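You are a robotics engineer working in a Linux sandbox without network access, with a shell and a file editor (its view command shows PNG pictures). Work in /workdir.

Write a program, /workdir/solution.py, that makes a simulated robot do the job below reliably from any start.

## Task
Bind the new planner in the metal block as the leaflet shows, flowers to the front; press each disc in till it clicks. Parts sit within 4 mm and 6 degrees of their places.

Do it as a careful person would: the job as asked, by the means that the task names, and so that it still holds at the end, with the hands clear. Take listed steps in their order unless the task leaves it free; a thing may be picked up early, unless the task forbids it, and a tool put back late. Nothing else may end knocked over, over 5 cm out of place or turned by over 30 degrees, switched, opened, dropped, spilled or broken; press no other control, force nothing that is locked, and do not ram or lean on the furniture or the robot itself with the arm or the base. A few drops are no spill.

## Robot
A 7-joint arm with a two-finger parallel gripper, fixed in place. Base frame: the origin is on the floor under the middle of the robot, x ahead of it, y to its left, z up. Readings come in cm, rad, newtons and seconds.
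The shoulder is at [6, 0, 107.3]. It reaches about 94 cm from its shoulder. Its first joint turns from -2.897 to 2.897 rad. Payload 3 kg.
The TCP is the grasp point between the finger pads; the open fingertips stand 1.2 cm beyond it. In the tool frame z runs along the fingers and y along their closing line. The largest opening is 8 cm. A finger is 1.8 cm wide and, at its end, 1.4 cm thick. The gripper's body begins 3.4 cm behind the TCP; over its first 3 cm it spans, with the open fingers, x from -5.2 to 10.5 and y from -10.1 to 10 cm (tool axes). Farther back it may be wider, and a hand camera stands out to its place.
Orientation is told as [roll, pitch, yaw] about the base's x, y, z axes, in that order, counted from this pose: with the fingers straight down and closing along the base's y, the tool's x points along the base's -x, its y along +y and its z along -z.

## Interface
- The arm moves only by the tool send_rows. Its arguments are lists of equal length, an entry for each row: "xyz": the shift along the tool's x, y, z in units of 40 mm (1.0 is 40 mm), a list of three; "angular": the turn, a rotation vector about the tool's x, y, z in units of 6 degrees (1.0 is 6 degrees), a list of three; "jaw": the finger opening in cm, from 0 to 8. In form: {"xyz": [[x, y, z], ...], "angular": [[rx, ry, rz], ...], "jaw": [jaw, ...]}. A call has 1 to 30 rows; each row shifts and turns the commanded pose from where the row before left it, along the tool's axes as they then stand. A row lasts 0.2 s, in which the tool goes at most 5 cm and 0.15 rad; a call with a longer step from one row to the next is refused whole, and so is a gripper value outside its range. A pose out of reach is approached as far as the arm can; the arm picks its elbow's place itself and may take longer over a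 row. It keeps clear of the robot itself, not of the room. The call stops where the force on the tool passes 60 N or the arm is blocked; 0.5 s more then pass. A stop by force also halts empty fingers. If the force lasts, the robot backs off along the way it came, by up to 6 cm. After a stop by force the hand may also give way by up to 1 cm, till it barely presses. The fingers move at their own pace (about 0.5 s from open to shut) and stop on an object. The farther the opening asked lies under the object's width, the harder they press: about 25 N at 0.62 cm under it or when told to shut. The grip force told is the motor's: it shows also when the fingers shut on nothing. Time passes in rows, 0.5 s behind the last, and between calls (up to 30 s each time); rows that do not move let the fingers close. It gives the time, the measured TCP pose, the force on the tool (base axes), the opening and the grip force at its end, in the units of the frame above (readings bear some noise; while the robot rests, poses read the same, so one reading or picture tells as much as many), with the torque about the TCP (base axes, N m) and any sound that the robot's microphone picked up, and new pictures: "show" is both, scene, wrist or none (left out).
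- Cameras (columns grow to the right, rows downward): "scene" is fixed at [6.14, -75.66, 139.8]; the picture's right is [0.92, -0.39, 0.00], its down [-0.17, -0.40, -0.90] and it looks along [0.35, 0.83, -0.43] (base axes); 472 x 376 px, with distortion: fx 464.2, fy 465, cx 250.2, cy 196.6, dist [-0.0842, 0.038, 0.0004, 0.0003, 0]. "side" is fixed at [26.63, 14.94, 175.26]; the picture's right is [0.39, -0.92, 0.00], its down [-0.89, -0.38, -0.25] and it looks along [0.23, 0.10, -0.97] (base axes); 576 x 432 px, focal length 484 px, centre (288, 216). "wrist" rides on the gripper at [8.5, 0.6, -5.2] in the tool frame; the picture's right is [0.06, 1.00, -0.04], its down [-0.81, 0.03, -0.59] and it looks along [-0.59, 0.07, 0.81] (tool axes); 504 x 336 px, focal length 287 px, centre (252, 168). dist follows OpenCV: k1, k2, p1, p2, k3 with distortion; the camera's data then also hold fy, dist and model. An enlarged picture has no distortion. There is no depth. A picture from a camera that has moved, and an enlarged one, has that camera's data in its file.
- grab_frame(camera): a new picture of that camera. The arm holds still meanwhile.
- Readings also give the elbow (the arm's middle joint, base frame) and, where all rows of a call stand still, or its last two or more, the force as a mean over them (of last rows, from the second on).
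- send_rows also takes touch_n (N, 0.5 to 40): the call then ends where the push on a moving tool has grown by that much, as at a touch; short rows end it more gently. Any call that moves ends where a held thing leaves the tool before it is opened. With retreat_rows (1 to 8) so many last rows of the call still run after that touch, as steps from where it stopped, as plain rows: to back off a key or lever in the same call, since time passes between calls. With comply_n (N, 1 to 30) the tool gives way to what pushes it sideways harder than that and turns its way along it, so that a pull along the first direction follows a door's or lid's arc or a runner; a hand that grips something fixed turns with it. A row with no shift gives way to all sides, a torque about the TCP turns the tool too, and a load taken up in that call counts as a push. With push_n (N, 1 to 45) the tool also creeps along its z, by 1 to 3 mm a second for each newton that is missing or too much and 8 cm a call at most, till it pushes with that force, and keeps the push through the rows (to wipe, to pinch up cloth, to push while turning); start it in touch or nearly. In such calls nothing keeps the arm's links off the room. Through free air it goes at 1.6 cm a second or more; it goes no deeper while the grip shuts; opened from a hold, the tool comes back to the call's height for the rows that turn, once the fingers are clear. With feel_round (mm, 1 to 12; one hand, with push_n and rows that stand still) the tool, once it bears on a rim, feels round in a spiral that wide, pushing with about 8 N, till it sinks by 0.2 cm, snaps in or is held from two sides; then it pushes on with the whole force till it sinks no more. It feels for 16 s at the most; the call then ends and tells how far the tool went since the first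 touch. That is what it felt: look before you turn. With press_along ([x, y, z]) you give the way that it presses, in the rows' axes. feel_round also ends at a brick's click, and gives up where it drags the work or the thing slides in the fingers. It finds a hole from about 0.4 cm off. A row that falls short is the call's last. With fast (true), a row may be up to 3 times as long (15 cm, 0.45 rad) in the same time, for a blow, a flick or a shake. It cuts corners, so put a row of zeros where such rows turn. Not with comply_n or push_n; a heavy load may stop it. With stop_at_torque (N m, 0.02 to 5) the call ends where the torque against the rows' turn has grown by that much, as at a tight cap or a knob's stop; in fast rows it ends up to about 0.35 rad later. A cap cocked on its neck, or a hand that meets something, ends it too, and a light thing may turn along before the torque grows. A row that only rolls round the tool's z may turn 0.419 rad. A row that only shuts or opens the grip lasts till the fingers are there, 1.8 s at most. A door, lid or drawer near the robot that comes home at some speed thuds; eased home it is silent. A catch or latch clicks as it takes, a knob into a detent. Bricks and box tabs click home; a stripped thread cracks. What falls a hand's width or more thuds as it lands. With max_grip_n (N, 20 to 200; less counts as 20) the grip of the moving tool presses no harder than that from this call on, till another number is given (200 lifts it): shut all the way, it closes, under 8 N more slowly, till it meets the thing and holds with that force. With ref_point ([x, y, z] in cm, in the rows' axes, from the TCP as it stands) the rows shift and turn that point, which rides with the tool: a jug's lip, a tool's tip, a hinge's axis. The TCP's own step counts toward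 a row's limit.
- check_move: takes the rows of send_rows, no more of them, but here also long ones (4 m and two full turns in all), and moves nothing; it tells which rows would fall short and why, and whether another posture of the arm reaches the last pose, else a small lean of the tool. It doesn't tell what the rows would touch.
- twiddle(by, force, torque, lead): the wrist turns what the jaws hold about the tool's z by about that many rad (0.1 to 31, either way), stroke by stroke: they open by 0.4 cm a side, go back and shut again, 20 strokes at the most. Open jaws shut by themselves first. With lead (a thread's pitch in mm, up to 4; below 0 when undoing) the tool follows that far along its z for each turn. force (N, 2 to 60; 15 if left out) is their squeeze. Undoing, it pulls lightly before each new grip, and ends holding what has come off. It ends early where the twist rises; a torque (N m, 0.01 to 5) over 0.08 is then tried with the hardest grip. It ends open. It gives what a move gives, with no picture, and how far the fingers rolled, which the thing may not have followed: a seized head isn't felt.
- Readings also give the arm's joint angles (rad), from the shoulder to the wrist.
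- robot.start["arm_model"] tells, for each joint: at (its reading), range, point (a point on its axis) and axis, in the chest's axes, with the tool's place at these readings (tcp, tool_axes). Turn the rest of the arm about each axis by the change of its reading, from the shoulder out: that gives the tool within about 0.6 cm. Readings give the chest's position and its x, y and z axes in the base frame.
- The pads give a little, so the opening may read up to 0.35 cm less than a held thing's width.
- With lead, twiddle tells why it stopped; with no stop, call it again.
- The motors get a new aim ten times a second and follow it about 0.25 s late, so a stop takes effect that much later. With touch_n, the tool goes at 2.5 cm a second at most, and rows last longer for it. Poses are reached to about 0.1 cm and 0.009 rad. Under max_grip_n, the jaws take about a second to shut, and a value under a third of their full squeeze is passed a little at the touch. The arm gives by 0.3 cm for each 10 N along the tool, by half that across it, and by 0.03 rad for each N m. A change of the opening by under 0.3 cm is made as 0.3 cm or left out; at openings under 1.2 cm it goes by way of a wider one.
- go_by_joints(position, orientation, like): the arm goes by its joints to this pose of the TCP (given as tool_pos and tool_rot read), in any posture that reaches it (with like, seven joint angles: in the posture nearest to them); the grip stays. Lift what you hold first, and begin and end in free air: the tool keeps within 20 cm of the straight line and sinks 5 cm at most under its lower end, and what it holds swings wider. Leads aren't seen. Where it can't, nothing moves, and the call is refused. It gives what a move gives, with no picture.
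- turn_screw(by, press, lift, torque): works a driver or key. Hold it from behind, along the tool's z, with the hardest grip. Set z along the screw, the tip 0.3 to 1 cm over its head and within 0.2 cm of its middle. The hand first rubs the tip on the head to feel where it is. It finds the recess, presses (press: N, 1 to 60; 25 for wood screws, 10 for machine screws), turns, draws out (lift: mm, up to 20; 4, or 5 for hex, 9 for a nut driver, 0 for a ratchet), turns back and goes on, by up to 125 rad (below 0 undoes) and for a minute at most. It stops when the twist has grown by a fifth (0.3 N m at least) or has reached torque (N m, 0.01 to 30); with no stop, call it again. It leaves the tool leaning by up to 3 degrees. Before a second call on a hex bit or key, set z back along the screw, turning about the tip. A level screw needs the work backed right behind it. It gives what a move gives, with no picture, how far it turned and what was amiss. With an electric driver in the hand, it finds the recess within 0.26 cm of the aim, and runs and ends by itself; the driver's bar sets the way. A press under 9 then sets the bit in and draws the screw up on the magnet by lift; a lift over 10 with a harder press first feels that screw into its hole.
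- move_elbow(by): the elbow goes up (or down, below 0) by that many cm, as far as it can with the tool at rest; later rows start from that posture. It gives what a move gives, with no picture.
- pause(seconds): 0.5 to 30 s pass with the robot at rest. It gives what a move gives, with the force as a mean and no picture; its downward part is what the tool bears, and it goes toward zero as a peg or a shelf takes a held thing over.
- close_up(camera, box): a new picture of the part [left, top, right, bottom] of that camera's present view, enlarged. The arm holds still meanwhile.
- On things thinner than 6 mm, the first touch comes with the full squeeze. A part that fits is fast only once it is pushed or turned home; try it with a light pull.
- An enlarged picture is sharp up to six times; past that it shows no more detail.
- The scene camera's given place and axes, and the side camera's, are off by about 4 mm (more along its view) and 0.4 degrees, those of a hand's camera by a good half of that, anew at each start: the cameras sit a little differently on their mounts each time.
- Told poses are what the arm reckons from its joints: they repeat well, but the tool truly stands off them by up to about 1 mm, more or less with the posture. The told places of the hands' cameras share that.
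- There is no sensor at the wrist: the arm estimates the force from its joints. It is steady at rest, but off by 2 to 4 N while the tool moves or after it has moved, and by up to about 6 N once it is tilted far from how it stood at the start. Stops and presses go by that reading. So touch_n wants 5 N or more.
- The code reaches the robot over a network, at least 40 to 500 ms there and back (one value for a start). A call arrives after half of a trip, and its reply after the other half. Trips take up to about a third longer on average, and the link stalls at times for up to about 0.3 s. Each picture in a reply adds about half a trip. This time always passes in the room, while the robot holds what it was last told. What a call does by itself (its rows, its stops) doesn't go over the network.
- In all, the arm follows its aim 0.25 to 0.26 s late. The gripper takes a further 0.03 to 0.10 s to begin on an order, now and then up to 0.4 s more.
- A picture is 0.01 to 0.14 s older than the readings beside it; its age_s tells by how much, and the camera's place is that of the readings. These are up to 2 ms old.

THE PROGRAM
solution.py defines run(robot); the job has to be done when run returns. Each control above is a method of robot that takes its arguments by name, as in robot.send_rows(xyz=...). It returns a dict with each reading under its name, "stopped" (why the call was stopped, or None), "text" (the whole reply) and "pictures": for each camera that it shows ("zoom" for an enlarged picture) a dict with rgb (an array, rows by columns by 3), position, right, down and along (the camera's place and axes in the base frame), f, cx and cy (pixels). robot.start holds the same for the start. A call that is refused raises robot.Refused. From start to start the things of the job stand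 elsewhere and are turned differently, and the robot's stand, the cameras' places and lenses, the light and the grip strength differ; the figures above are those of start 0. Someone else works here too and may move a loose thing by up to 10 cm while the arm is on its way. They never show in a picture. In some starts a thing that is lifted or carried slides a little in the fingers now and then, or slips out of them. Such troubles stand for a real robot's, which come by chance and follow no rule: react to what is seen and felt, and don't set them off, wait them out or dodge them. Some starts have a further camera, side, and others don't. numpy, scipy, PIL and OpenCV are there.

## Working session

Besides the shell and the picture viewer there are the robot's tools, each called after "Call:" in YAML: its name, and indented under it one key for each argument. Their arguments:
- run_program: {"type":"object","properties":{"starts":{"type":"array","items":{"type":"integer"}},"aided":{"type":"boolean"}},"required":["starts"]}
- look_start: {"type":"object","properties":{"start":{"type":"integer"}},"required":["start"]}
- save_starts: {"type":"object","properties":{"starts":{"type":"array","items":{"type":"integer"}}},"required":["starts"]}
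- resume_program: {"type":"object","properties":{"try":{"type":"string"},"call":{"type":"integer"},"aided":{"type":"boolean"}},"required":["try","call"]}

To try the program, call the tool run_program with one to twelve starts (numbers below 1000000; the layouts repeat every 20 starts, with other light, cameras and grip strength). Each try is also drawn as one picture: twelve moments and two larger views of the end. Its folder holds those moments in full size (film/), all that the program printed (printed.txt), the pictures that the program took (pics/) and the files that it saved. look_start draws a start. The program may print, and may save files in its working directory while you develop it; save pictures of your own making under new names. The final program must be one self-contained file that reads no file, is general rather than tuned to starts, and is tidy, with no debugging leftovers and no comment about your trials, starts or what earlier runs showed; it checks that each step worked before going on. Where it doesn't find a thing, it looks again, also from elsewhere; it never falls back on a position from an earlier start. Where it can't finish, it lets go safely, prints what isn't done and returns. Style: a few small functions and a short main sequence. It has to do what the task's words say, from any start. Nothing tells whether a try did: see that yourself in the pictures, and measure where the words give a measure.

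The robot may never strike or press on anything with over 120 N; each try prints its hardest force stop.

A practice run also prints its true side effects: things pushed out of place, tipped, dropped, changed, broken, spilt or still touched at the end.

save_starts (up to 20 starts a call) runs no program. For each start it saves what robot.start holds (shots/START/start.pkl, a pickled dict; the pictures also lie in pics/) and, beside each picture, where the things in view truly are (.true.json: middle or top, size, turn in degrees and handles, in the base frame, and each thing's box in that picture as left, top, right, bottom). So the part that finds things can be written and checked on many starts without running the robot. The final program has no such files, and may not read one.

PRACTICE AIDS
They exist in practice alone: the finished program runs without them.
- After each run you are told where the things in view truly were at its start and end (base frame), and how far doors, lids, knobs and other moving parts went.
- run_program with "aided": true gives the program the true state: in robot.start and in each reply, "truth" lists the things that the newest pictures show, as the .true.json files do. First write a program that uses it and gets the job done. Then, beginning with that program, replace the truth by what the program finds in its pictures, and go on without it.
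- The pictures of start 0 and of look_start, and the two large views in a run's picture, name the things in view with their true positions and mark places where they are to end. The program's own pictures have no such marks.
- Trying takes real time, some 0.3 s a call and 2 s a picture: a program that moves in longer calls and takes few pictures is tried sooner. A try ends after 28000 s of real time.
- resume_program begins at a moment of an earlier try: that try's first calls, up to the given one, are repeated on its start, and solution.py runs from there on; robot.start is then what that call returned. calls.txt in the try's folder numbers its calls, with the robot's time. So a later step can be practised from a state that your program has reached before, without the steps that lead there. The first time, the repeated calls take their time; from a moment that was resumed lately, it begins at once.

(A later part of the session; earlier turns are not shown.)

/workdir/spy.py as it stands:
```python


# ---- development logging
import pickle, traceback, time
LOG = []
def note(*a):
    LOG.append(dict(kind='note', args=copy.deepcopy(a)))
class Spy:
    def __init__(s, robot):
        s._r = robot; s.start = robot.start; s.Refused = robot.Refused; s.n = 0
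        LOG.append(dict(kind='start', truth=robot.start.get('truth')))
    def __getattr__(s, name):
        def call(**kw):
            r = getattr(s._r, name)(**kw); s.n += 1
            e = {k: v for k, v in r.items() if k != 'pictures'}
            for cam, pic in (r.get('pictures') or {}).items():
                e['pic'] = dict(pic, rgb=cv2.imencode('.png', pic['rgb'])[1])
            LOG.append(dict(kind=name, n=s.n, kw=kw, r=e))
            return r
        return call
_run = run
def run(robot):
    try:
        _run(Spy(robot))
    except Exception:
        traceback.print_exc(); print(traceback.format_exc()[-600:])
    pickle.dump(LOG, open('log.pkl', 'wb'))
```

```bash
cd /workdir && cat build.sh && cat p2.py
```

```text
#!/bin/sh
# build.sh dev|final
if [ "$1" = final ]; then cat p1.py p2.py | grep -v '#D$' > solution.py; else cat p1.py p2.py spy.py > solution.py; fi
cat p1.py p2.py spy.py > dev.py
python3 -c "import solution"


# ---------------------------------------------------------------- the arm

SHOULDER = np.array([6.0, 0.0, 107.3])
ARM_LENGTH = 71.5                         # from the shoulder to the wrist, nearly stretched
DOWN = np.diag([-1.0, 1.0, -1.0])
FINGERTIPS = -1.2 * UP
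OPEN = 8.0


class Mishap(Exception):
    """A step went wrong and may be tried again."""


class Trouble(Exception):
    """The job can't go on."""


def azimuth(point):
    return np.arctan2(point[Y] - SHOULDER[Y], point[X] - SHOULDER[X])


def radius(point):
    return np.hypot(*(point[:2] - SHOULDER[:2]))


def twist(point, yaw):
    """How far the last joint stands from the middle of its range."""
    return wrap(yaw - azimuth(point) - np.pi / 4)


def easier(point, yaw):
    """This yaw or its opposite, whichever twists the wrist less."""
    return min((yaw, yaw + np.pi), key=lambda yaw: abs(twist(point, yaw)))


def hand_axes(attitude):
    """Forward, left and up of the hand, for its tilt about x and y and its yaw."""
    return Rotation.from_rotvec(attitude * [1, 1, 0]).as_matrix() @ turn(attitude[Z])


def stance(point, yaw, at, pitch):
    """The TCP and attitude that bring the hand's point `at` to `point`, leaning out only as far as reach demands."""
    outward = heading(azimuth(point))
    yaw = azimuth(point) + np.pi / 4 + twist(point, yaw)
    for lean in np.arange(0, 1.2, 0.003):
        attitude = pitch * heading(yaw + np.pi / 2) - lean * np.cross(UP, outward) + yaw * UP
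        axes = hand_axes(attitude)
        tcp = point[:3] - axes @ at
        aside = np.cross(axes[:, Z], np.cross(tcp - SHOULDER, axes[:, Z]))
        wrist = tcp + 20.7 * axes[:, Z] - 8.8 * aside / np.linalg.norm(aside)
        if np.linalg.norm(wrist - SHOULDER) < ARM_LENGTH:
            break
    return tcp, attitude


class Arm:
    """Moves in base coordinates. A point `at` of the hand is [forward, left, up] from the TCP."""

    def __init__(self, robot):
        self.robot = robot
        self.jaw, self.holding = OPEN, False
        self.mount, self.white = np.zeros(6), np.ones(3)
        self.read(robot.start)
        self.eye = (robot.start["pictures"]["wrist"]["position"] - self.tcp) @ self.axes
        self.safe_height = SHOULDER[Z]

    def read(self, reply):
        self.reply = reply
        self.tcp = np.array(reply["tool_pos"], float)
        self.axes = Rotation.from_euler("xyz", reply["tool_rot"]).as_matrix()
        tilt = np.cross(UP, self.axes[:, Z]) / np.sinc(np.arccos(min(self.axes[Z, Z], 1)) / np.pi)
        level = hand_axes(tilt).T @ self.axes
        joints = reply["joint angles"]
        wound = joints[0] + joints[2] - joints[6]
        self.attitude = tilt + UP * (wound + wrap(np.arctan2(level[Y, X], level[X, X]) - wound))

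    def send(self, stances, **options):
        steps = list(zip([(self.tcp, self.axes), *stances], stances))
        self.read(self.robot.send_rows(
            xyz=[(DOWN @ a.T @ (q - p) / 4).tolist() for (p, a), (q, _) in steps],
            angular=[(DOWN @ Rotation.from_matrix(a.T @ b).as_rotvec(degrees=True) / 6).tolist()
                     for (_, a), (_, b) in steps],
            jaw=[self.jaw] * len(steps), **options))
        if self.holding and self.reply["width"] < 0.1:
            self.holding = False
            raise Mishap("it slipped from the fingers")

    def go(self, point, yaw, at=(0, 0, 0), pitch=0.0, step=4.5, **options):
        """Goes straight there. Tells whether a touch ended the move."""
        tcp, attitude = stance(point, yaw, at, pitch)
        if abs(wrap(attitude[Z] - self.attitude[Z])) < 0.2:
            attitude[Z] = self.attitude[Z] + wrap(attitude[Z] - self.attitude[Z])
        while True:
            count = int(max(np.linalg.norm(tcp - self.tcp) / step, np.linalg.norm(attitude - self.attitude) / 0.13)) + 1
            path = zip(np.linspace(self.tcp, tcp, count + 1), np.linspace(self.attitude, attitude, count + 1))
            self.send([(p, hand_axes(a)) for p, a in path][1:31], **options)
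            if count <= 30 or self.reply["stopped"]:
                return bool(self.reply["stopped"])

    def rise(self):
        if self.tcp[Z] < self.safe_height - 0.5:
            self.go(np.r_[self.tcp[:2], self.safe_height], self.attitude[Z])

    def untwist(self):
        """Brings the elbow, which drifts aside over many moves, back into the arm's plane."""
        joints = np.array(self.reply["joint angles"])
        if abs(joints[2]) > 0.5:
            joints[[0, 2, 4, 6]] = azimuth(self.tcp), 0, 0, azimuth(self.tcp) - self.attitude[Z]
            with suppress(self.robot.Refused):
                self.read(self.robot.go_by_joints(position=self.reply["tool_pos"], orientation=self.reply["tool_rot"],
                                                  like=joints.tolist()))

    def travel(self, point, yaw, at=(0, 0, 0), pitch=0.0):
        """Goes there over everything on the table."""
        tcp, _ = stance(point, yaw, at, pitch)
        self.rise()
        if tcp[Z] < self.safe_height - 0.5:
            self.go(np.r_[tcp[:2], self.safe_height], yaw)
        self.go(point, yaw, at, pitch)

    def settle(self, point, yaw, at):
        """Works off the last millimetre by which the hand's point `at` misses its aim."""
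        aim = stance(point, yaw, at, 0.0)[1][Z]
        for _ in range(8):
            miss = point[:3] - self.tcp - self.axes @ at
            askew = wrap(aim - self.attitude[Z])
            along, across, _ = abs(miss @ self.axes)
            if along < 0.06 and across + 4.5 * abs(askew) < 0.055:
                break
            self.send([(self.tcp + 0.8 * miss, self.axes @ turn(0.8 * askew))])
        note("settled", miss @ self.axes, askew)  #D

    def grip(self, *openings):
        for self.jaw in map(float, openings):
            self.send([(self.tcp, self.axes)] * 2)

    def pinch(self):
        """Shuts on a thin thing, the last of the way from rest so as not to strike it."""
        self.grip(0.7, 0.33, 0)
        self.holding = 0.1 < self.reply["width"] < 0.8
        if not self.holding:
            self.grip(1.7)
            raise Mishap("the fingers missed it")

    def release(self, jaw):
        self.holding = False
        self.grip(jaw)

    def clicked(self):
        return any(sound in str(self.reply.get("heard")) for sound in ("snap", "click"))

    def look(self):
        return View(self.robot.grab_frame(camera="wrist")["pictures"]["wrist"], self.mount, self.white)

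    def view(self, point, yaw, at=(0, 0, 0), pitch=0.0):
        """A picture from there, or with as much of that yaw as the wrist allows."""
        self.travel(point, yaw - twist(point, yaw) + np.clip(twist(point, yaw), -2.6, 2.6), at, pitch)
        return self.look()


# ---------------------------------------------------------------- finding things

class Bench:
    """Where the things on the table are."""

    def __init__(self, arm):
        self.arm = arm
        self.table, self.scale = 74.0, 1.0    # rough, till the block is measured
        self.block = self.rack = self.holder = None
        self.rack_drawn = 0.0
        self.overview = []

    def guesses(self, what, last, spot, least):
        """Likely poses of a thing: where it was, where the overview shows it, then from new overviews."""
        if last is not None:
            yield last
        for reach, first in ((0, 0), (52, -5), (58, -22)):
            if reach:
                sweep = np.radians(np.arange(first, 120, 35))[::1 if azimuth(self.arm.tcp) < 0.8 else -1]
                self.overview = [self.arm.view(SHOULDER + reach * heading(a) + 17 * UP, a, pitch=0.35) for a in sweep]
            score, pose = best(seen for seen in map(spot, self.overview) if seen[0] > least and 42 < radius(seen[1]) < 90)
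            note("guess", what, reach, score, pose)  #D
            if score:
                yield np.r_[pose[:SCALE], self.scale]
        raise Trouble(f"the {what} was not found")

    def measure_block(self):
        """Views from all sides give the block's pose and front, the camera's mount and its white."""
        arm = self.arm
        for pose in self.guesses("block", None, lambda view: spot_block(view, self.table), 0.5):
            views, flanks = [], {}
            for quarter in sorted((-1, 0, 1, 2), key=lambda k: twist(pose, pose[YAW] + k * np.pi / 2)):
                yaw = pose[YAW] + quarter * np.pi / 2
                if quarter % 2:
                    views.append(arm.view(pose, yaw, (8, 0, -26), 0.6))
                views.append(arm.view(pose, yaw, (4 * (quarter % 2), 0, -13)))
                flanks[-quarter] = views[-1]
            arm.mount[:] = 0
            _, pose = fit([(view, BLOCK_OUTLINE) for view in views], pose, [2, 2, 2, 0.1, 0, 0.05], (24, 16))
            share, pose = fit([(view, BLOCK_OUTLINE) for view in views], pose, [1, 1, 1, 0.05, 0, 0.05],
                              (16, 8, 4, 2, 2), [0.25, 0.25, 0.35, 0.005, 0.005, 0.005])
            label = {side: flanks[side].colour(pose, grid(np.arange(-4, 4.1, 0.5), side * 4.5, [-3, -2.5, -2])).sum()
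                     / (flanks[side].colour(pose, grid([-8, -7, 7, 8], side * 4.5, [-3, -2.5, -2])).sum() + 1)
                     for side in (-1, 1)}
            note("block", share, pose, arm.mount, label)  #D
            if share > 0.6 and abs(label[1] - label[-1]) > 0.12:
                break
        pose[YAW] += np.pi * (label[1] < label[-1])
        self.block, self.scale = pose, pose[SCALE]
        self.table = pose[Z] - BLOCK[Z] * self.scale
        grey = np.array([view.colour(pose, grid(np.arange(-9, 10), [-3.2, 3.2])) for view in views])
        arm.white = np.median(grey / grey.mean(1, keepdims=True), 0)
        note("white", arm.white)  #D
        self.overview = [view.altered(rgb=view.rgb / arm.white) for view in self.overview]
        arm.safe_height = self.table + 29

    def spot_rack(self, view):
        area, pose = spot_rack(view, self.table, self.block)
        if area > 0.08:
            tops = np.r_[pose[:2], self.table + 13 * self.scale, 0, 0, self.scale]
            score, edge = best(notched_edges(view, tops, COVER, np.radians(np.arange(0, 180, 2))))
            if score > 0.25:
                return area + score, np.r_[pose[:2], self.table, edge[YAW:]]
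        return 0, None

    def find_pages(self, name):
        """The pages in the rack; this one is among them."""
        for rack in self.guesses(name, self.rack, self.spot_rack, 0):
            rack[YAW] = azimuth(rack) - np.pi / 2 + wrap(rack[YAW] + np.pi / 2 - azimuth(rack), np.pi)
            pages = read_rack(self.arm.view(rack, rack[YAW] + np.pi / 2, (7, 0, -32)), rack)
            self.arm.untwist()
            if name in pages:
                self.rack = np.mean(list(pages.values()), 0)
                self.rack[Z] = self.table
                return pages

    def block_from(self, pose, yaws):
        """Fits the block to views from over it, in which a held page lines up with the slots."""
        at = (5, -3.5 * self.arm.eye[Y], pose[Z] - self.arm.safe_height)
        stack = grid([-9.7, 9.7], [-1.9, 1.9], [0, SPINE + 0.2])
        sights = [(self.arm.view(pose, yaw, at).without(pose, stack), BLOCK_OUTLINE) for yaw in yaws]
        share, pose = fit(sights, pose, [0.5, 0.5, 0, 0.03, 0, 0], (6, 3, 2, 2))
        note("check block", share, (pose - self.block)[:3] @ turn(pose[YAW]), pose[YAW] - self.block[YAW])  #D
        return share, pose, np.abs(place(pose, stack) - place(self.block, stack)).max()

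    def check_block(self, yaw):
        """Makes sure that the block still stands where it did, with the hand at this yaw."""
        share, _, shift = self.block_from(self.block, [yaw])
        if share > 0.5 and shift < 0.3:
            return
        share, pose, shift = self.block_from(self.block, self.block[YAW] + np.radians([-90, 90]))
        if share < 0.5:
            raise Trouble("the block was not found")
        if shift > 0.25:
            self.block = pose

    def find_discs(self):
        """The colour of the disc in each of the holder's seats."""
        for guess in self.guesses("disc holder", self.holder, lambda view: spot_holder(view, self.table), 0.4):
            above = self.arm.view(guess, easier(guess, guess[YAW] + np.pi / 2), (8, 0, -28), 0.6)
            self.arm.untwist()
            seen = spot_holder(above, self.table)[1]
            if np.linalg.norm(seen[:2] - guess[:2]) < 12:
                guess = seen
            yaw = easier(guess, guess[YAW] + np.pi / 2)
            front = self.arm.view(guess, yaw, (4, 0, -17))
            share, pose = fit_holder(front, np.r_[guess[:2], self.table + HOLDER[Z] * self.scale, yaw - np.pi / 2, 0, self.scale])
            note("holder", share, pose)  #D
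            if share > 0.8:
                self.holder = pose
                return {seat: disc_colour((above, front), pose, seat) for seat in SEATS}


# ---------------------------------------------------------------- pages

PAGE_GRIP = 0.7 * UP                      # a page's top, from the TCP
UPRIGHT_REACH = 79.5
NUDGES = ((0, 0), (0, 0), (0, 0.13), (0, -0.13), (0.25, 0), (-0.25, 0), (0, 0.26), (0, -0.26), (0.5, 0), (-0.5, 0))


def straddle(arm, top, yaw, at):
    """Lowers the open fingers round a thing till its top is at the hand's point `at`."""
    arm.go(top, yaw, -1.8 * UP)
    if arm.go(top, yaw, at, step=0.5, touch_n=8):
        raise Mishap("the fingers met something")


def reach_page(arm, bench, name):
    """The page's pose. A rack too far for the upright hand is drawn closer, and goes back with its last page."""
    for _ in range(3):
        arm.jaw = OPEN
        pages = bench.find_pages(name)
        page, handle = pages[name], min(pages.values(), key=radius)
        room = (UPRIGHT_REACH - 1 - max(map(radius, pages.values()))) / max(np.sin(azimuth(page) - page[YAW]), 0.6)
        distance = min(room, bench.rack_drawn)
        if radius(page) < UPRIGHT_REACH and (name != "front cover" or distance < 1.5):
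            return page
        yaw = easier(handle, handle[YAW])
        arm.jaw = 2.4
        arm.travel(handle, yaw, -4 * UP)
        straddle(arm, handle, yaw, PAGE_GRIP)
        arm.grip(0.7)
        arm.go(shifted(handle, [0, distance + 0.5 * np.sign(distance), 0]), yaw, PAGE_GRIP, step=0.4, touch_n=15)
        arm.grip(3.4)
        arm.rise()
        bench.rack_drawn -= distance
        bench.rack = shifted(bench.rack, [0, distance, 0])
    raise Mishap("the rack would not slide")


def take_page(arm, bench, name):
    """Lifts the page out of the rack. Returns its foot in the hand, and the hand's turn against the block."""
    size, block = page_size(name), bench.block
    rough = reach_page(arm, bench, name)
    front = arm.view(rough, rough[YAW] + np.pi / 2, (6, 0, -11))
    face_share, page = fit_face(front, size, rough)
    rival_share, rival = best(fit_face(front, size, shifted(page, [x, 0, 0])) for x in NOTCHES[[2, 4]])
    face_share, page = fit_face(front, size, rival if rival_share > face_share + 0.1 else page)
    ways = [(taken, placed) for taken in (0, np.pi) for placed in (0, np.pi)]
    if name == "front cover":
        flowers = shows_flowers(front, page)
        ways = [(taken, placed) for taken, placed in ways if (taken == placed) == flowers]
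    taken, placed = min(ways, key=lambda way: twist(page, page[YAW] + way[0]) ** 8 + twist(block, block[YAW] + way[1]) ** 8)
    arm.jaw = 2.4
    arm.travel(page, page[YAW] + taken, -7 * UP)
    share, page = fit([(front, page_face(size)), (arm.look(), page_top(size))], page, [0.5, 0.5, 0.2, 0.02, 0, 0], (4, 2, 2))
    note("edge", face_share, share, page)  #D
    if face_share < 0.6 or share < 0.25:
        raise Mishap("it was not where it had been seen")
    yaw, drop = page[YAW] + taken, size[Z] * bench.scale * UP
    straddle(arm, page, yaw, PAGE_GRIP)
    arm.settle(page[:3] - drop, yaw, PAGE_GRIP - drop)
    arm.pinch()
    foot = (page[:3] - drop - arm.tcp) @ arm.axes * [1, 0, 1]
    arm.look()  #D
    arm.go(arm.tcp + 3.6 * UP, yaw, step=1)
    return foot, placed


def insert_page(arm, bench, slot, foot, placed):
    bench.check_block(bench.block[YAW] + placed)
    yaw, depth = bench.block[YAW] + placed, -foot[Z] - SPINE * bench.scale - 1.45
    arm.travel(place(bench.block, [0, -3.2, 3]), yaw, foot)
    for along, across in NUDGES:
        mouth = place(bench.block, [along, slot + across, 0])
        arm.go(mouth + 2.2 * UP, yaw, foot, step=1)
        arm.settle(mouth + 2.2 * UP, yaw, foot)
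        arm.look()  #D
        if not arm.go(mouth + 0.4 * UP, yaw, foot, step=0.2, touch_n=9):
            arm.settle(mouth + 0.4 * UP, yaw, foot)
            arm.go(mouth - depth * UP, yaw, foot, step=0.2, touch_n=9)
        note("sunk", mouth[Z] - arm.tcp[Z] - foot[Z], depth)  #D
        if arm.tcp[Z] + foot[Z] < mouth[Z] - depth + 0.3:
            arm.release(1.5)
            arm.grip(4)
            return
    raise Trouble("a page did not enter its slot")


def page_is_seated(arm, bench, name, slot):
    size, home = page_size(name), shifted(bench.block, [0, slot, SPINE])
    arm.rise()
    arm.jaw = OPEN
    view = arm.view(home, home[YAW] + np.pi / 2, (5, 0, -12))
    share, pose = fit([(view, page_face(size))], home, [0.3, 0.02, 0.3, 0, 0, 0], (3, 2, 2))
    note("seated", name, share, pose - home, page_name(view, size, pose))  #D
    return (share > 0.5 and np.linalg.norm(pose - home) < 0.6 and page_name(view, size, pose) == name
            and (name != "front cover" or shows_flowers(view, pose)))


def bind_page(arm, bench, name, slot):
    for _ in range(4):
        try:
            insert_page(arm, bench, slot, *take_page(arm, bench, name))
        except Mishap as mishap:
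            print(f"The {name}: {mishap}.")
        if page_is_seated(arm, bench, name, slot):
            return
    raise Trouble(f"the {name} is not in its slot")


# ---------------------------------------------------------------- discs

DISC_GRIP = 0.45 * UP                     # a disc's top, from the TCP


def take_disc(arm, bench, colour):
    arm.rise()
    arm.jaw = OPEN
    seats = [x for x, found in bench.find_discs().items() if found == colour]
    note("seats", seats)  #D
    if not seats:
        raise Trouble(f"no {colour} disc is left in the holder")
    seat, yaw = shifted(bench.holder, [seats[0], 0, DISC_RISE]), bench.holder[YAW] + np.pi / 2
    face = arm.view(seat, easier(seat, seat[YAW]), (4, 0, -14))
    share, disc = fit([(face, DISC_FLANKS)], seat, [0.2, 0.2, 0, 0, 0, 0], (5, 3, 2))
    rolled = np.clip((disc - seat)[:3] @ heading(yaw), -0.3, 0.3) * (share > 0.5)
    note("rolled", share, rolled, disc)  #D
    top = place(seat, [0, rolled, DISC / 2])
    arm.jaw = 1.7
    arm.travel(top, yaw, -6 * UP)
    share, _ = fit([silhouette(arm.look(), bench.holder, HOLDER)], bench.holder, [0.2, 0.2, 0.1, 0.01, 0, 0], (3, 2))
    note("pre disc", share)  #D
    if share < 0.4:
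        raise Mishap("the holder was not where it had been seen")
    straddle(arm, top, yaw, DISC_GRIP)
    arm.settle(top, yaw, DISC_GRIP)
    arm.pinch()
    middle = (top - DISC / 2 * bench.scale * UP - arm.tcp) @ arm.axes * [1, 0, 1]
    arm.look()  #D
    arm.go(arm.tcp + 3 * UP, yaw, step=1)
    return middle


def press(arm, point, yaw, at):
    """Presses straight down on `point` till it clicks, the disc yields in the fingers or the force is spent."""
    def step(rise):
        miss = point - arm.tcp - arm.axes @ at
        arm.send([(arm.tcp + np.r_[0.8 * miss[:2], rise], arm.axes)])

    arm.go(point - 0.6 * UP, yaw, at, step=0.15, touch_n=8)
    for _ in range(40):
        if arm.clicked() or arm.tcp[Z] + at[Z] < point[Z] - 0.8 or arm.reply["contact_force"][Z] > 47:
            break
        step(-0.2)
    clicked = arm.clicked()
    note("press", clicked, arm.tcp + arm.axes @ at - point, arm.reply["contact_force"])  #D
    for _ in range(6):
        if arm.reply["contact_force"][Z] > 5:
            step(0.03 * arm.reply["contact_force"][Z])
            clicked |= arm.clicked()
    return clicked


def insert_disc(arm, bench, notch, middle):
    bench.check_block(easier(bench.block, bench.block[YAW] + np.pi / 2))
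    yaw = easier(bench.block, bench.block[YAW] + np.pi / 2)
    homes = place(bench.block, grid(notch, [0, 0.2, -0.2], SPINE + DISC_RISE))
    top = homes[0] + DISC / 2 * bench.scale * UP
    arm.travel(homes[0] + 3 * UP, yaw, middle)
    arm.settle(homes[0] + 3 * UP, yaw, middle)
    arm.look()  #D
    for home in homes:
        clicked = press(arm, home, yaw, middle)
        if clicked or arm.tcp[Z] + middle[Z] < home[Z] - 0.6:
            break
        arm.go(arm.tcp + 0.6 * UP, yaw, step=0.3)
    arm.release(1.0)
    arm.go(top + UP, yaw, FINGERTIPS, step=1)
    if not clicked:
        arm.grip(0)
        arm.settle(top + UP, yaw, FINGERTIPS)
        clicked = press(arm, top, yaw, FINGERTIPS)
    arm.go(home + 7 * UP, yaw)  #D
    arm.look()  #D
    if not clicked:
        raise Trouble("a disc did not click in")


def bind_disc(arm, bench, colour, notch):
    for _ in range(4):
        try:
            return insert_disc(arm, bench, notch, take_disc(arm, bench, colour))
        except Mishap as mishap:
            print(f"A {colour} disc: {mishap}.")
    raise Trouble(f"a {colour} disc is not in its notch")


def run(robot):
    arm = Arm(robot)
    bench = Bench(arm)
    try:
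        bench.measure_block()
        for name, slot in zip(PAGE_HUES, SLOTS):
            note("PAGE", name)  #D
            bind_page(arm, bench, name, slot)
        for colour, notches in (("gold", NOTCHES[0::2]), ("red", NOTCHES[1::2])):
            for notch in notches:
                note("DISC", colour, notch)  #D
                bind_disc(arm, bench, colour, notch)
    except Trouble as trouble:
        print("Not finished:", trouble)
    arm.rise()
    arm.jaw = arm.jaw and OPEN  #D
    arm.view(bench.block, easier(bench.block, bench.block[YAW] + np.pi / 2), (8, 0, -28), 0.6)  #D
```

```bash
cd /workdir && cat p1.py && cat spy.py
```

```text
"""Binds a disc-bound planner: five pages go into the block's slots, seven discs into their notches.

Everything is found with the hand camera. Lengths are in cm. A pose is [x, y, z, yaw, pitch, scale]
of the middle of a thing's top; the sizes below hold at scale 1, and the scale is measured.
"""
import copy
from contextlib import suppress

import cv2
import numpy as np
from scipy.ndimage import gaussian_filter1d, maximum_filter1d
from scipy.optimize import least_squares
from scipy.spatial.transform import Rotation

X, Y, Z, YAW, PITCH, SCALE = range(6)
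UP = np.array([0.0, 0.0, 1.0])

BLOCK = (22.0, 9.0, 5.0)                  # length, width, height
HOLDER = (22.4, 6.4, 1.8)
COVER = (19.0, 0.3, 12.4)
SECTION = (17.8, 0.5, 11.7)
DISC = 4.4
SLOTS = (1.55, 0.82, 0.0, -0.82, -1.55)   # across the block, from the back to the front
NOTCHES = 2.54 * np.arange(-3, 4)         # along a page
NOTCH_WIDTH = 0.58
SEATS = 3.1 * np.arange(-3, 4)            # along the disc holder
DISC_RISE = 0.9                           # a seated disc's middle over the holder or the pages
RACK_FLOOR = 0.6                          # a page's foot over the table, in the rack
SPINE = 8.0                               # the seated pages' top over the block
PAGE_HUES = {"back cover": 265, "blue section": 212, "yellow section": 47, "pink section": 345,
             "front cover": 168}


# ---------------------------------------------------------------- geometry

def heading(yaw):
    return np.array([np.cos(yaw), np.sin(yaw), 0.0])


def wrap(angle, period=2 * np.pi):
    return (angle + period / 2) % period - period / 2


def turn(yaw, pitch=0.0):
    return Rotation.from_euler("yz", [pitch, yaw]).as_matrix()


def place(pose, points):
    """Points of a thing, in the base frame."""
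    return pose[:3] + pose[SCALE] * np.asarray(points, float) @ turn(pose[YAW], pose[PITCH]).T


def shifted(pose, offset):
    return np.r_[place(pose, offset), pose[YAW:]]


def grid(xs, ys, zs=0.0):
    return np.stack(np.meshgrid(xs, ys, zs), -1).squeeze()


def page_size(name):
    return COVER if "cover" in name else SECTION


def outline(*lines):
    """Short pieces (middle, end, is a bright ridge) of lines (from, to, pieces, is a bright ridge)."""
    rows = [np.r_[p + (q - p) / 2, q, ridge] for a, b, count, ridge in lines
            for p, q in zip(np.linspace(a, b, count + 1), np.linspace(a, b, count + 1)[1:])]
    return np.array(rows)


def box_lines(size, eye=(0, 0)):
    """A box's four sides as they stand out against the table: at its top, or at its foot where they face the eye."""
    x, y, height = size[X] / 2, size[Y] / 2, size[Z]
    return ([(*grid([0.3 - x, x - 0.3], s * y, -height * (s * eye[Y] > y)), 14, False) for s in (-1, 1)]
            + [(*grid(s * x, [0.3 - y, y - 0.3], -height * (s * eye[X] > x)), 10, False) for s in (-1, 1)])


def silhouette(view, pose, size):
    return view, outline(*box_lines(size, (view.position - pose[:3]) @ turn(pose[YAW])))


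def teeth(size):
    """Where each tooth of a page's notched edge begins and ends."""
    sides = np.r_[-size[X] / 2, NOTCHES - NOTCH_WIDTH / 2, NOTCHES + NOTCH_WIDTH / 2, size[X] / 2]
    return np.sort(sides).reshape(-1, 2)


def page_face(size):
    """The edges of a page that show from its -y side."""
    sides, y = teeth(size).ravel(), size[Y] / 2
    return outline(*[((x, -y, -0.2), (x, -y, -1.1), 1, False) for x in sides[1:-1]],
                   *[((x, -y, -0.2), (x, -y, -3.2), 4, False) for x in sides[[0, -1]]],
                   *[((a + 0.2, y, 0), (b - 0.2, y, 0), 2, False) for a, b in teeth(size)])


def page_top(size):
    """The edges of a page that show from above."""
    y = size[Y] / 2
    return outline(*[((a + 0.2, s, 0), (b - 0.2, s, 0), 2, False) for a, b in teeth(size) for s in (-y, y)],
                   *[((x, -0.7 * y, 0), (x, 0.7 * y, 0), 2, False) for x in teeth(size).ravel()])


def rim(angles):
    """Points on an upright disc's rim, counted from its top."""
    return DISC / 2 * np.c_[0 * angles, np.sin(angles), np.cos(angles)]


BLOCK_OUTLINE = outline(*box_lines(BLOCK), *[((-8.5, y, 0), (8.5, y, 0), 8, True)
                                             for y in (-1.23, -0.41, 0.41, 1.23)])
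DISC_FLANKS = outline(*[(*rim(side * np.r_[a, a + 0.12]), 1, False)
                        for side in (-1, 1) for a in np.arange(0.8, 1.6, 0.12)])


# ---------------------------------------------------------------- pictures

class View:
    """A hand-camera picture. `mount` corrects the camera's told place and axes."""

    def __init__(self, picture, mount, white=1.0):
        self.rgb = np.ascontiguousarray(picture["rgb"] / white, np.float32)
        self.position = np.array(picture["position"], float)
        self.axes = np.column_stack([picture[k] for k in ("right", "down", "along")])
        self.focal = picture["f"]
        self.centre = np.array([picture["cx"], picture["cy"]]) - 0.5
        self.mount = mount

    def project(self, points):
        seen = (points - self.position) @ self.axes - self.mount[:3]
        seen = seen @ Rotation.from_rotvec(self.mount[3:]).as_matrix()
        return seen[..., :2] / np.maximum(seen[..., 2:], 0.1) * self.focal + self.centre

    def altered(self, **changes):
        view = copy.copy(self)
        vars(view).update(changes)
        return view

    def without(self, pose, corners):
        """This view with a box blanked out."""
        hull = cv2.convexHull(self.project(place(pose, corners.reshape(-1, 3))).astype(np.int32))
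        return self.altered(rgb=cv2.fillConvexPoly(self.rgb.copy(), hull, (np.nan,) * 3))

    def pixels(self, where):
        """Colours at picture coordinates; NaN outside the picture."""
        flat = where.reshape(len(where), -1, 2).astype(np.float32)
        colours = cv2.remap(self.rgb, flat, None, cv2.INTER_LINEAR, borderValue=(np.nan,) * 3)
        return colours.reshape(where.shape[:-1] + (3,))

    def colours(self, pose, points):
        return self.pixels(self.project(place(pose, points)))

    def colour(self, pose, points):
        colours = self.colours(pose, points).reshape(-1, 3)
        return np.ma.median(np.ma.masked_invalid(colours), 0).filled(0)

    def frame(self, height, yaw=0.0):
        """The level pose at this height that the camera looks at."""
        along = self.axes[:, 2]
        return np.r_[self.position + along * (height - self.position[Z]) / along[Z], yaw, 0, 1]


def find_edges(view, pose, model, reach):
    """For each piece of the model: the sharpest edge within `reach` pixels, its normal, and if there is one."""
    middle = view.project(place(pose, model[:, :3]))
    along = view.project(place(pose, model[:, 3:6])) - middle
    normal = along[:, ::-1] * [1, -1] / np.linalg.norm(along, axis=1, keepdims=True)
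    steps = np.arange(-reach - 3, reach + 3.1, 0.5)
    profile = view.pixels(middle[:, None, None] + steps[:, None, None] * normal[:, None, None]
                          + np.linspace(-1, 1, 9)[:, None] * along[:, None, None]).mean(2)
    ridge = model[:, 6] > 0
    sharp = np.linalg.norm(gaussian_filter1d(profile, 1.5, axis=1, order=1), axis=2)
    sharp[ridge] = -3 * gaussian_filter1d(profile[ridge].mean(2), 2.2, axis=1, order=2) * (reach <= 2)
    inside = np.isfinite(profile).all((1, 2))
    sharp = np.nan_to_num(sharp)
    index = sharp[:, 6:-6].argmax(1) + 6
    before, peak, after = (sharp[np.arange(len(index)), index + k] for k in (-1, 0, 1))
    offset = steps[index] + 0.25 * np.clip((before - after) / np.minimum(before - 2 * peak + after, -1e-6), -1, 1)
    found = inside & (peak >= np.maximum(before, after)) & (peak > 1.0)
    return middle + offset[:, None] * normal, normal, found, inside


def fit(sights, pose, slack, reaches=(6, 3, 2, 2), mount_slack=0.0):
    """Lays a thing's edges onto pictures; a sight is (view, model). The pose may change by about `slack`,
    the camera's mount by about `mount_slack`. Returns the share of edges that agree in the poorer
    sights, and the pose."""
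    mount = sights[0][0].mount
    start = np.r_[pose, mount]
    slack = np.r_[slack, np.broadcast_to(mount_slack, 6)]
    spread = np.diag(slack)[:, slack > 0]
    change = np.zeros(spread.shape[1])

    def misses(change):
        state = start + spread @ change
        mount[:] = state[6:]
        return [((view.project(place(state[:6], model[:, :3])) - at) * normal).sum(1)[found]
                for (view, model), (at, normal, found, _) in zip(sights, edges)]

    for reach in reaches:
        edges = [find_edges(view, pose, model, reach) for view, model in sights]
        soft = max(0.6, reach / 5)
        change = least_squares(lambda c: np.r_[soft * np.arctan(np.concatenate(misses(c)) / soft), 0.5 * c], change).x
        pose = (start + spread @ change)[:6]
    shares = [np.sum(abs(miss) < 1.2) / max(inside.sum(), len(inside) / 4)
              for miss, (*_, inside) in zip(misses(change), edges)]
    return sorted(shares)[len(shares) // 3], pose


def best(scored):
    return max(scored, key=lambda item: item[0], default=(0, None))


def find_bar(view, height, weights, inner, outer):
    """The (contrast, pose) at which a mix of log colours is highest in all inner boxes against all outer
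    ones. A box is (x, y, length, width) and stands for its mirror images too."""
    cell, peaks = 0.4, []
    cells = grid(*[np.arange(-55, 55, cell)] * 2)

    def means(plan, boxes):
        for x, y, length, width in boxes:
            mean = cv2.sepFilter2D(plan, -1, *[np.full(n, 1 / n) for n in (int(length / cell) | 1, int(width / cell) | 1)])
            for dx, dy in {(x, y), (-x, y), (x, -y), (-x, -y)}:
                yield np.roll(mean, (round(dy / cell), round(dx / cell)), (0, 1))

    for yaw in np.radians(np.arange(0, 180, 3)):
        frame = view.frame(height, yaw)
        plan = np.log(view.colours(frame, cells) + 10) @ np.float32(weights)
        contrast = np.nan_to_num(np.min(list(means(plan, inner)), 0) - np.max(list(means(plan, outer)), 0))
        contrast = cv2.GaussianBlur(contrast, (0, 0), 1)
        peaks.append((contrast.max(), shifted(frame, cells.reshape(-1, 3)[contrast.argmax()])))
    return best(peaks)


def spot_block(view, table):
    """Fine dark lines in a plain frame."""
    lines = view.altered(rgb=cv2.morphologyEx(view.rgb, cv2.MORPH_BLACKHAT, np.ones((5, 5))))
    return find_bar(lines, table + BLOCK[Z], (0.33, 0.33, 0.33), [(0, 0, 5, 3), (6.5, 0, 5, 3)],
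                    [(0, 3.2, 6, 1), (6.5, 3.2, 6, 1), (10.4, 0, 1, 6)])


def spot_holder(view, table):
    """A dark, reddish bar."""
    return find_bar(view, table + HOLDER[Z], (1, -1.5, -0.5), [(0, 0, 7, 5.4), (7.6, 0, 6, 5.4)],
                    [(0, 5.2, 7, 2), (7.6, 5.2, 6, 2), (13.2, 0, 2, 6)])


def hue_and_depth(colours):
    """Hue in degrees and saturation."""
    hsv = cv2.cvtColor(np.nan_to_num(colours).reshape(1, -1, 3).astype(np.float32) + 5, cv2.COLOR_RGB2HSV)
    return np.moveaxis(hsv.reshape(colours.shape)[..., :2], -1, 0)


def spot_rack(view, table, block):
    """The (area, pose) of the largest patch of cool colours, the covers', away from the block."""
    frame, cells = view.frame(table + 9), grid(*[np.arange(-55, 55, 0.5)] * 2)
    hue, depth = hue_and_depth(view.without(block, grid([-11, 11], [-3, 3], [0, SPINE + 1])).colours(frame, cells))
    cool = (abs(hue - 215) < 75) & (depth > 0.25)
    area = cv2.GaussianBlur(cool.astype(np.float32), (0, 0), 12)
    return area.max(), shifted(frame, cells.reshape(-1, 3)[area.argmax()])


def notched_edges(view, frame, size, yaws):
    """Poses near `frame` at which the picture looks most like the top of a page: [(score, pose)]."""
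    cell, peaks = 0.1, []
    cells = grid(np.arange(-19, 19, cell), np.arange(-17, 17, cell))
    xs = np.arange(-110, 111) * cell
    comb = np.exp(-((xs[:, None] - teeth(size).ravel()) / 0.13) ** 2 / 2).max(1)
    comb = comb / comb.sum() - (comb < 0.1) / np.sum(comb < 0.1)
    for yaw in yaws:
        pose = np.r_[frame[:3], yaw, frame[PITCH:]]
        plan = cv2.GaussianBlur(np.log(view.colours(pose, cells) + 20), (0, 0), 0.7)
        across, along = (np.nan_to_num(np.linalg.norm(g, axis=2)) for g in np.gradient(plan, axis=(0, 1)))
        cuts = cv2.sepFilter2D((along - across) / (along + across + 0.03), -1, comb, np.full(7, 1 / 7))
        scores = cuts.max(1)
        for row in np.flatnonzero((scores == maximum_filter1d(scores, 31)) & (scores > 0.12)):
            peaks.append((scores[row], shifted(pose, cells[row, cuts[row].argmax()])))
    kept = []
    for score, pose in sorted(peaks, key=lambda peak: -peak[0]):
        if all(abs((pose - other)[:3] @ heading(other[YAW] + np.pi / 2)) > 2.5 for _, other in kept):
            kept.append((score, pose))
    return kept[:7]


def fit_face(view, size, pose):
    return best(fit([(view, page_face(size))], shifted(pose, [0, y, 0]), [0.5, 0.5, 0.05, 0.02, 0, 0], (4, 2, 2))
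                for y in (-0.3, 0, 0.3, 0.6))


def page_name(view, size, pose):
    """Which page has the colour of these teeth."""
    hue, depth = hue_and_depth(view.colour(pose, grid(NOTCHES[1:] - 1.27, -size[Y] / 2, [-0.3, -0.6, -0.9])))
    name = min(PAGE_HUES, key=lambda name: abs(wrap(PAGE_HUES[name] - hue, 360)))
    return name if page_size(name) == size and depth > 0.15 else None


def shows_flowers(view, pose):
    hue, depth = hue_and_depth(view.colours(pose, grid(np.arange(-7, 7, 0.2), -COVER[Y] / 2, np.arange(-7, -2, 0.2))))
    note("flowers", np.mean((abs(hue - PAGE_HUES["front cover"]) > 50)[depth > 0]))  #D
    return np.mean((abs(hue - PAGE_HUES["front cover"]) > 50) & (depth > 0)) > 0.1


def read_rack(view, rack):
    """The poses of the pages in the rack, by name. `rack` is a guess, on the table."""
    found = []
    for size in (COVER, SECTION):
        tops = shifted(rack, [0, 0, RACK_FLOOR + size[Z]])
        for score, guess in notched_edges(view, tops, size, rack[YAW] + np.radians(np.arange(-4, 5))):
            share, pose = fit_face(view, size, guess)
            if share > 0.6 and score + share > 1.0:
                found.append((score + share, page_name(view, size, pose), pose))
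                note("page", found[-1][1], score, share, pose)  #D
    return {name: pose for _, name, pose in sorted(found, key=lambda page: page[0]) if name}


def fit_holder(view, pose):
    dimmed = view.altered(rgb=view.rgb / 5)   # so that faint edges don't count
    return best(fit([silhouette(dimmed, pose, HOLDER)], shifted(pose, offset), [1, 1, 0.05, 0.05, 0, 0], (5, 3, 2))
                for offset in grid(np.linspace(-1.8, 1.8, 7), [-0.6, 0, 0.6]).reshape(-1, 3))


def disc_colour(views, holder, seat):
    """The colour of the disc that stands in this seat, if one does: a disc is more vivid than the wood."""
    crown = foot = wood = 0
    for view in views:
        eye = (view.position - holder[:3]) @ turn(holder[YAW])
        arc = np.arctan2(eye[Y], eye[Z]) + np.linspace(-0.9, 0.9, 11)
        crown += view.colour(holder, [seat, 0, DISC_RISE] + 0.98 * rim(arc))
        foot += view.colour(holder, grid(seat, np.linspace(-1.5, 1.5, 11)))
        wood += view.colour(holder, grid(SEATS, -2.7))
    note("vivid", (np.ptp(crown) + np.ptp(foot)) / np.ptp(wood))  #D
    if np.ptp(crown) + np.ptp(foot) > 2.25 * np.ptp(wood):
        return "gold" if wrap(hue_and_depth(crown)[0], 360) > 17 else "red"


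# ---- development logging
import pickle, traceback, time
LOG = []
def note(*a):
    LOG.append(dict(kind='note', args=copy.deepcopy(a)))
class Spy:
    def __init__(s, robot):
        s._r = robot; s.start = robot.start; s.Refused = robot.Refused; s.n = 0
        LOG.append(dict(kind='start', truth=robot.start.get('truth')))
    def __getattr__(s, name):
        def call(**kw):
            r = getattr(s._r, name)(**kw); s.n += 1
            e = {k: v for k, v in r.items() if k != 'pictures'}
            for cam, pic in (r.get('pictures') or {}).items():
                e['pic'] = dict(pic, rgb=cv2.imencode('.png', pic['rgb'])[1])
            LOG.append(dict(kind=name, n=s.n, kw=kw, r=e))
            return r
        return call
_run = run
def run(robot):
    try:
        _run(Spy(robot))
    except Exception:
        traceback.print_exc(); print(traceback.format_exc()[-600:])
    pickle.dump(LOG, open('log.pkl', 'wb'))
```

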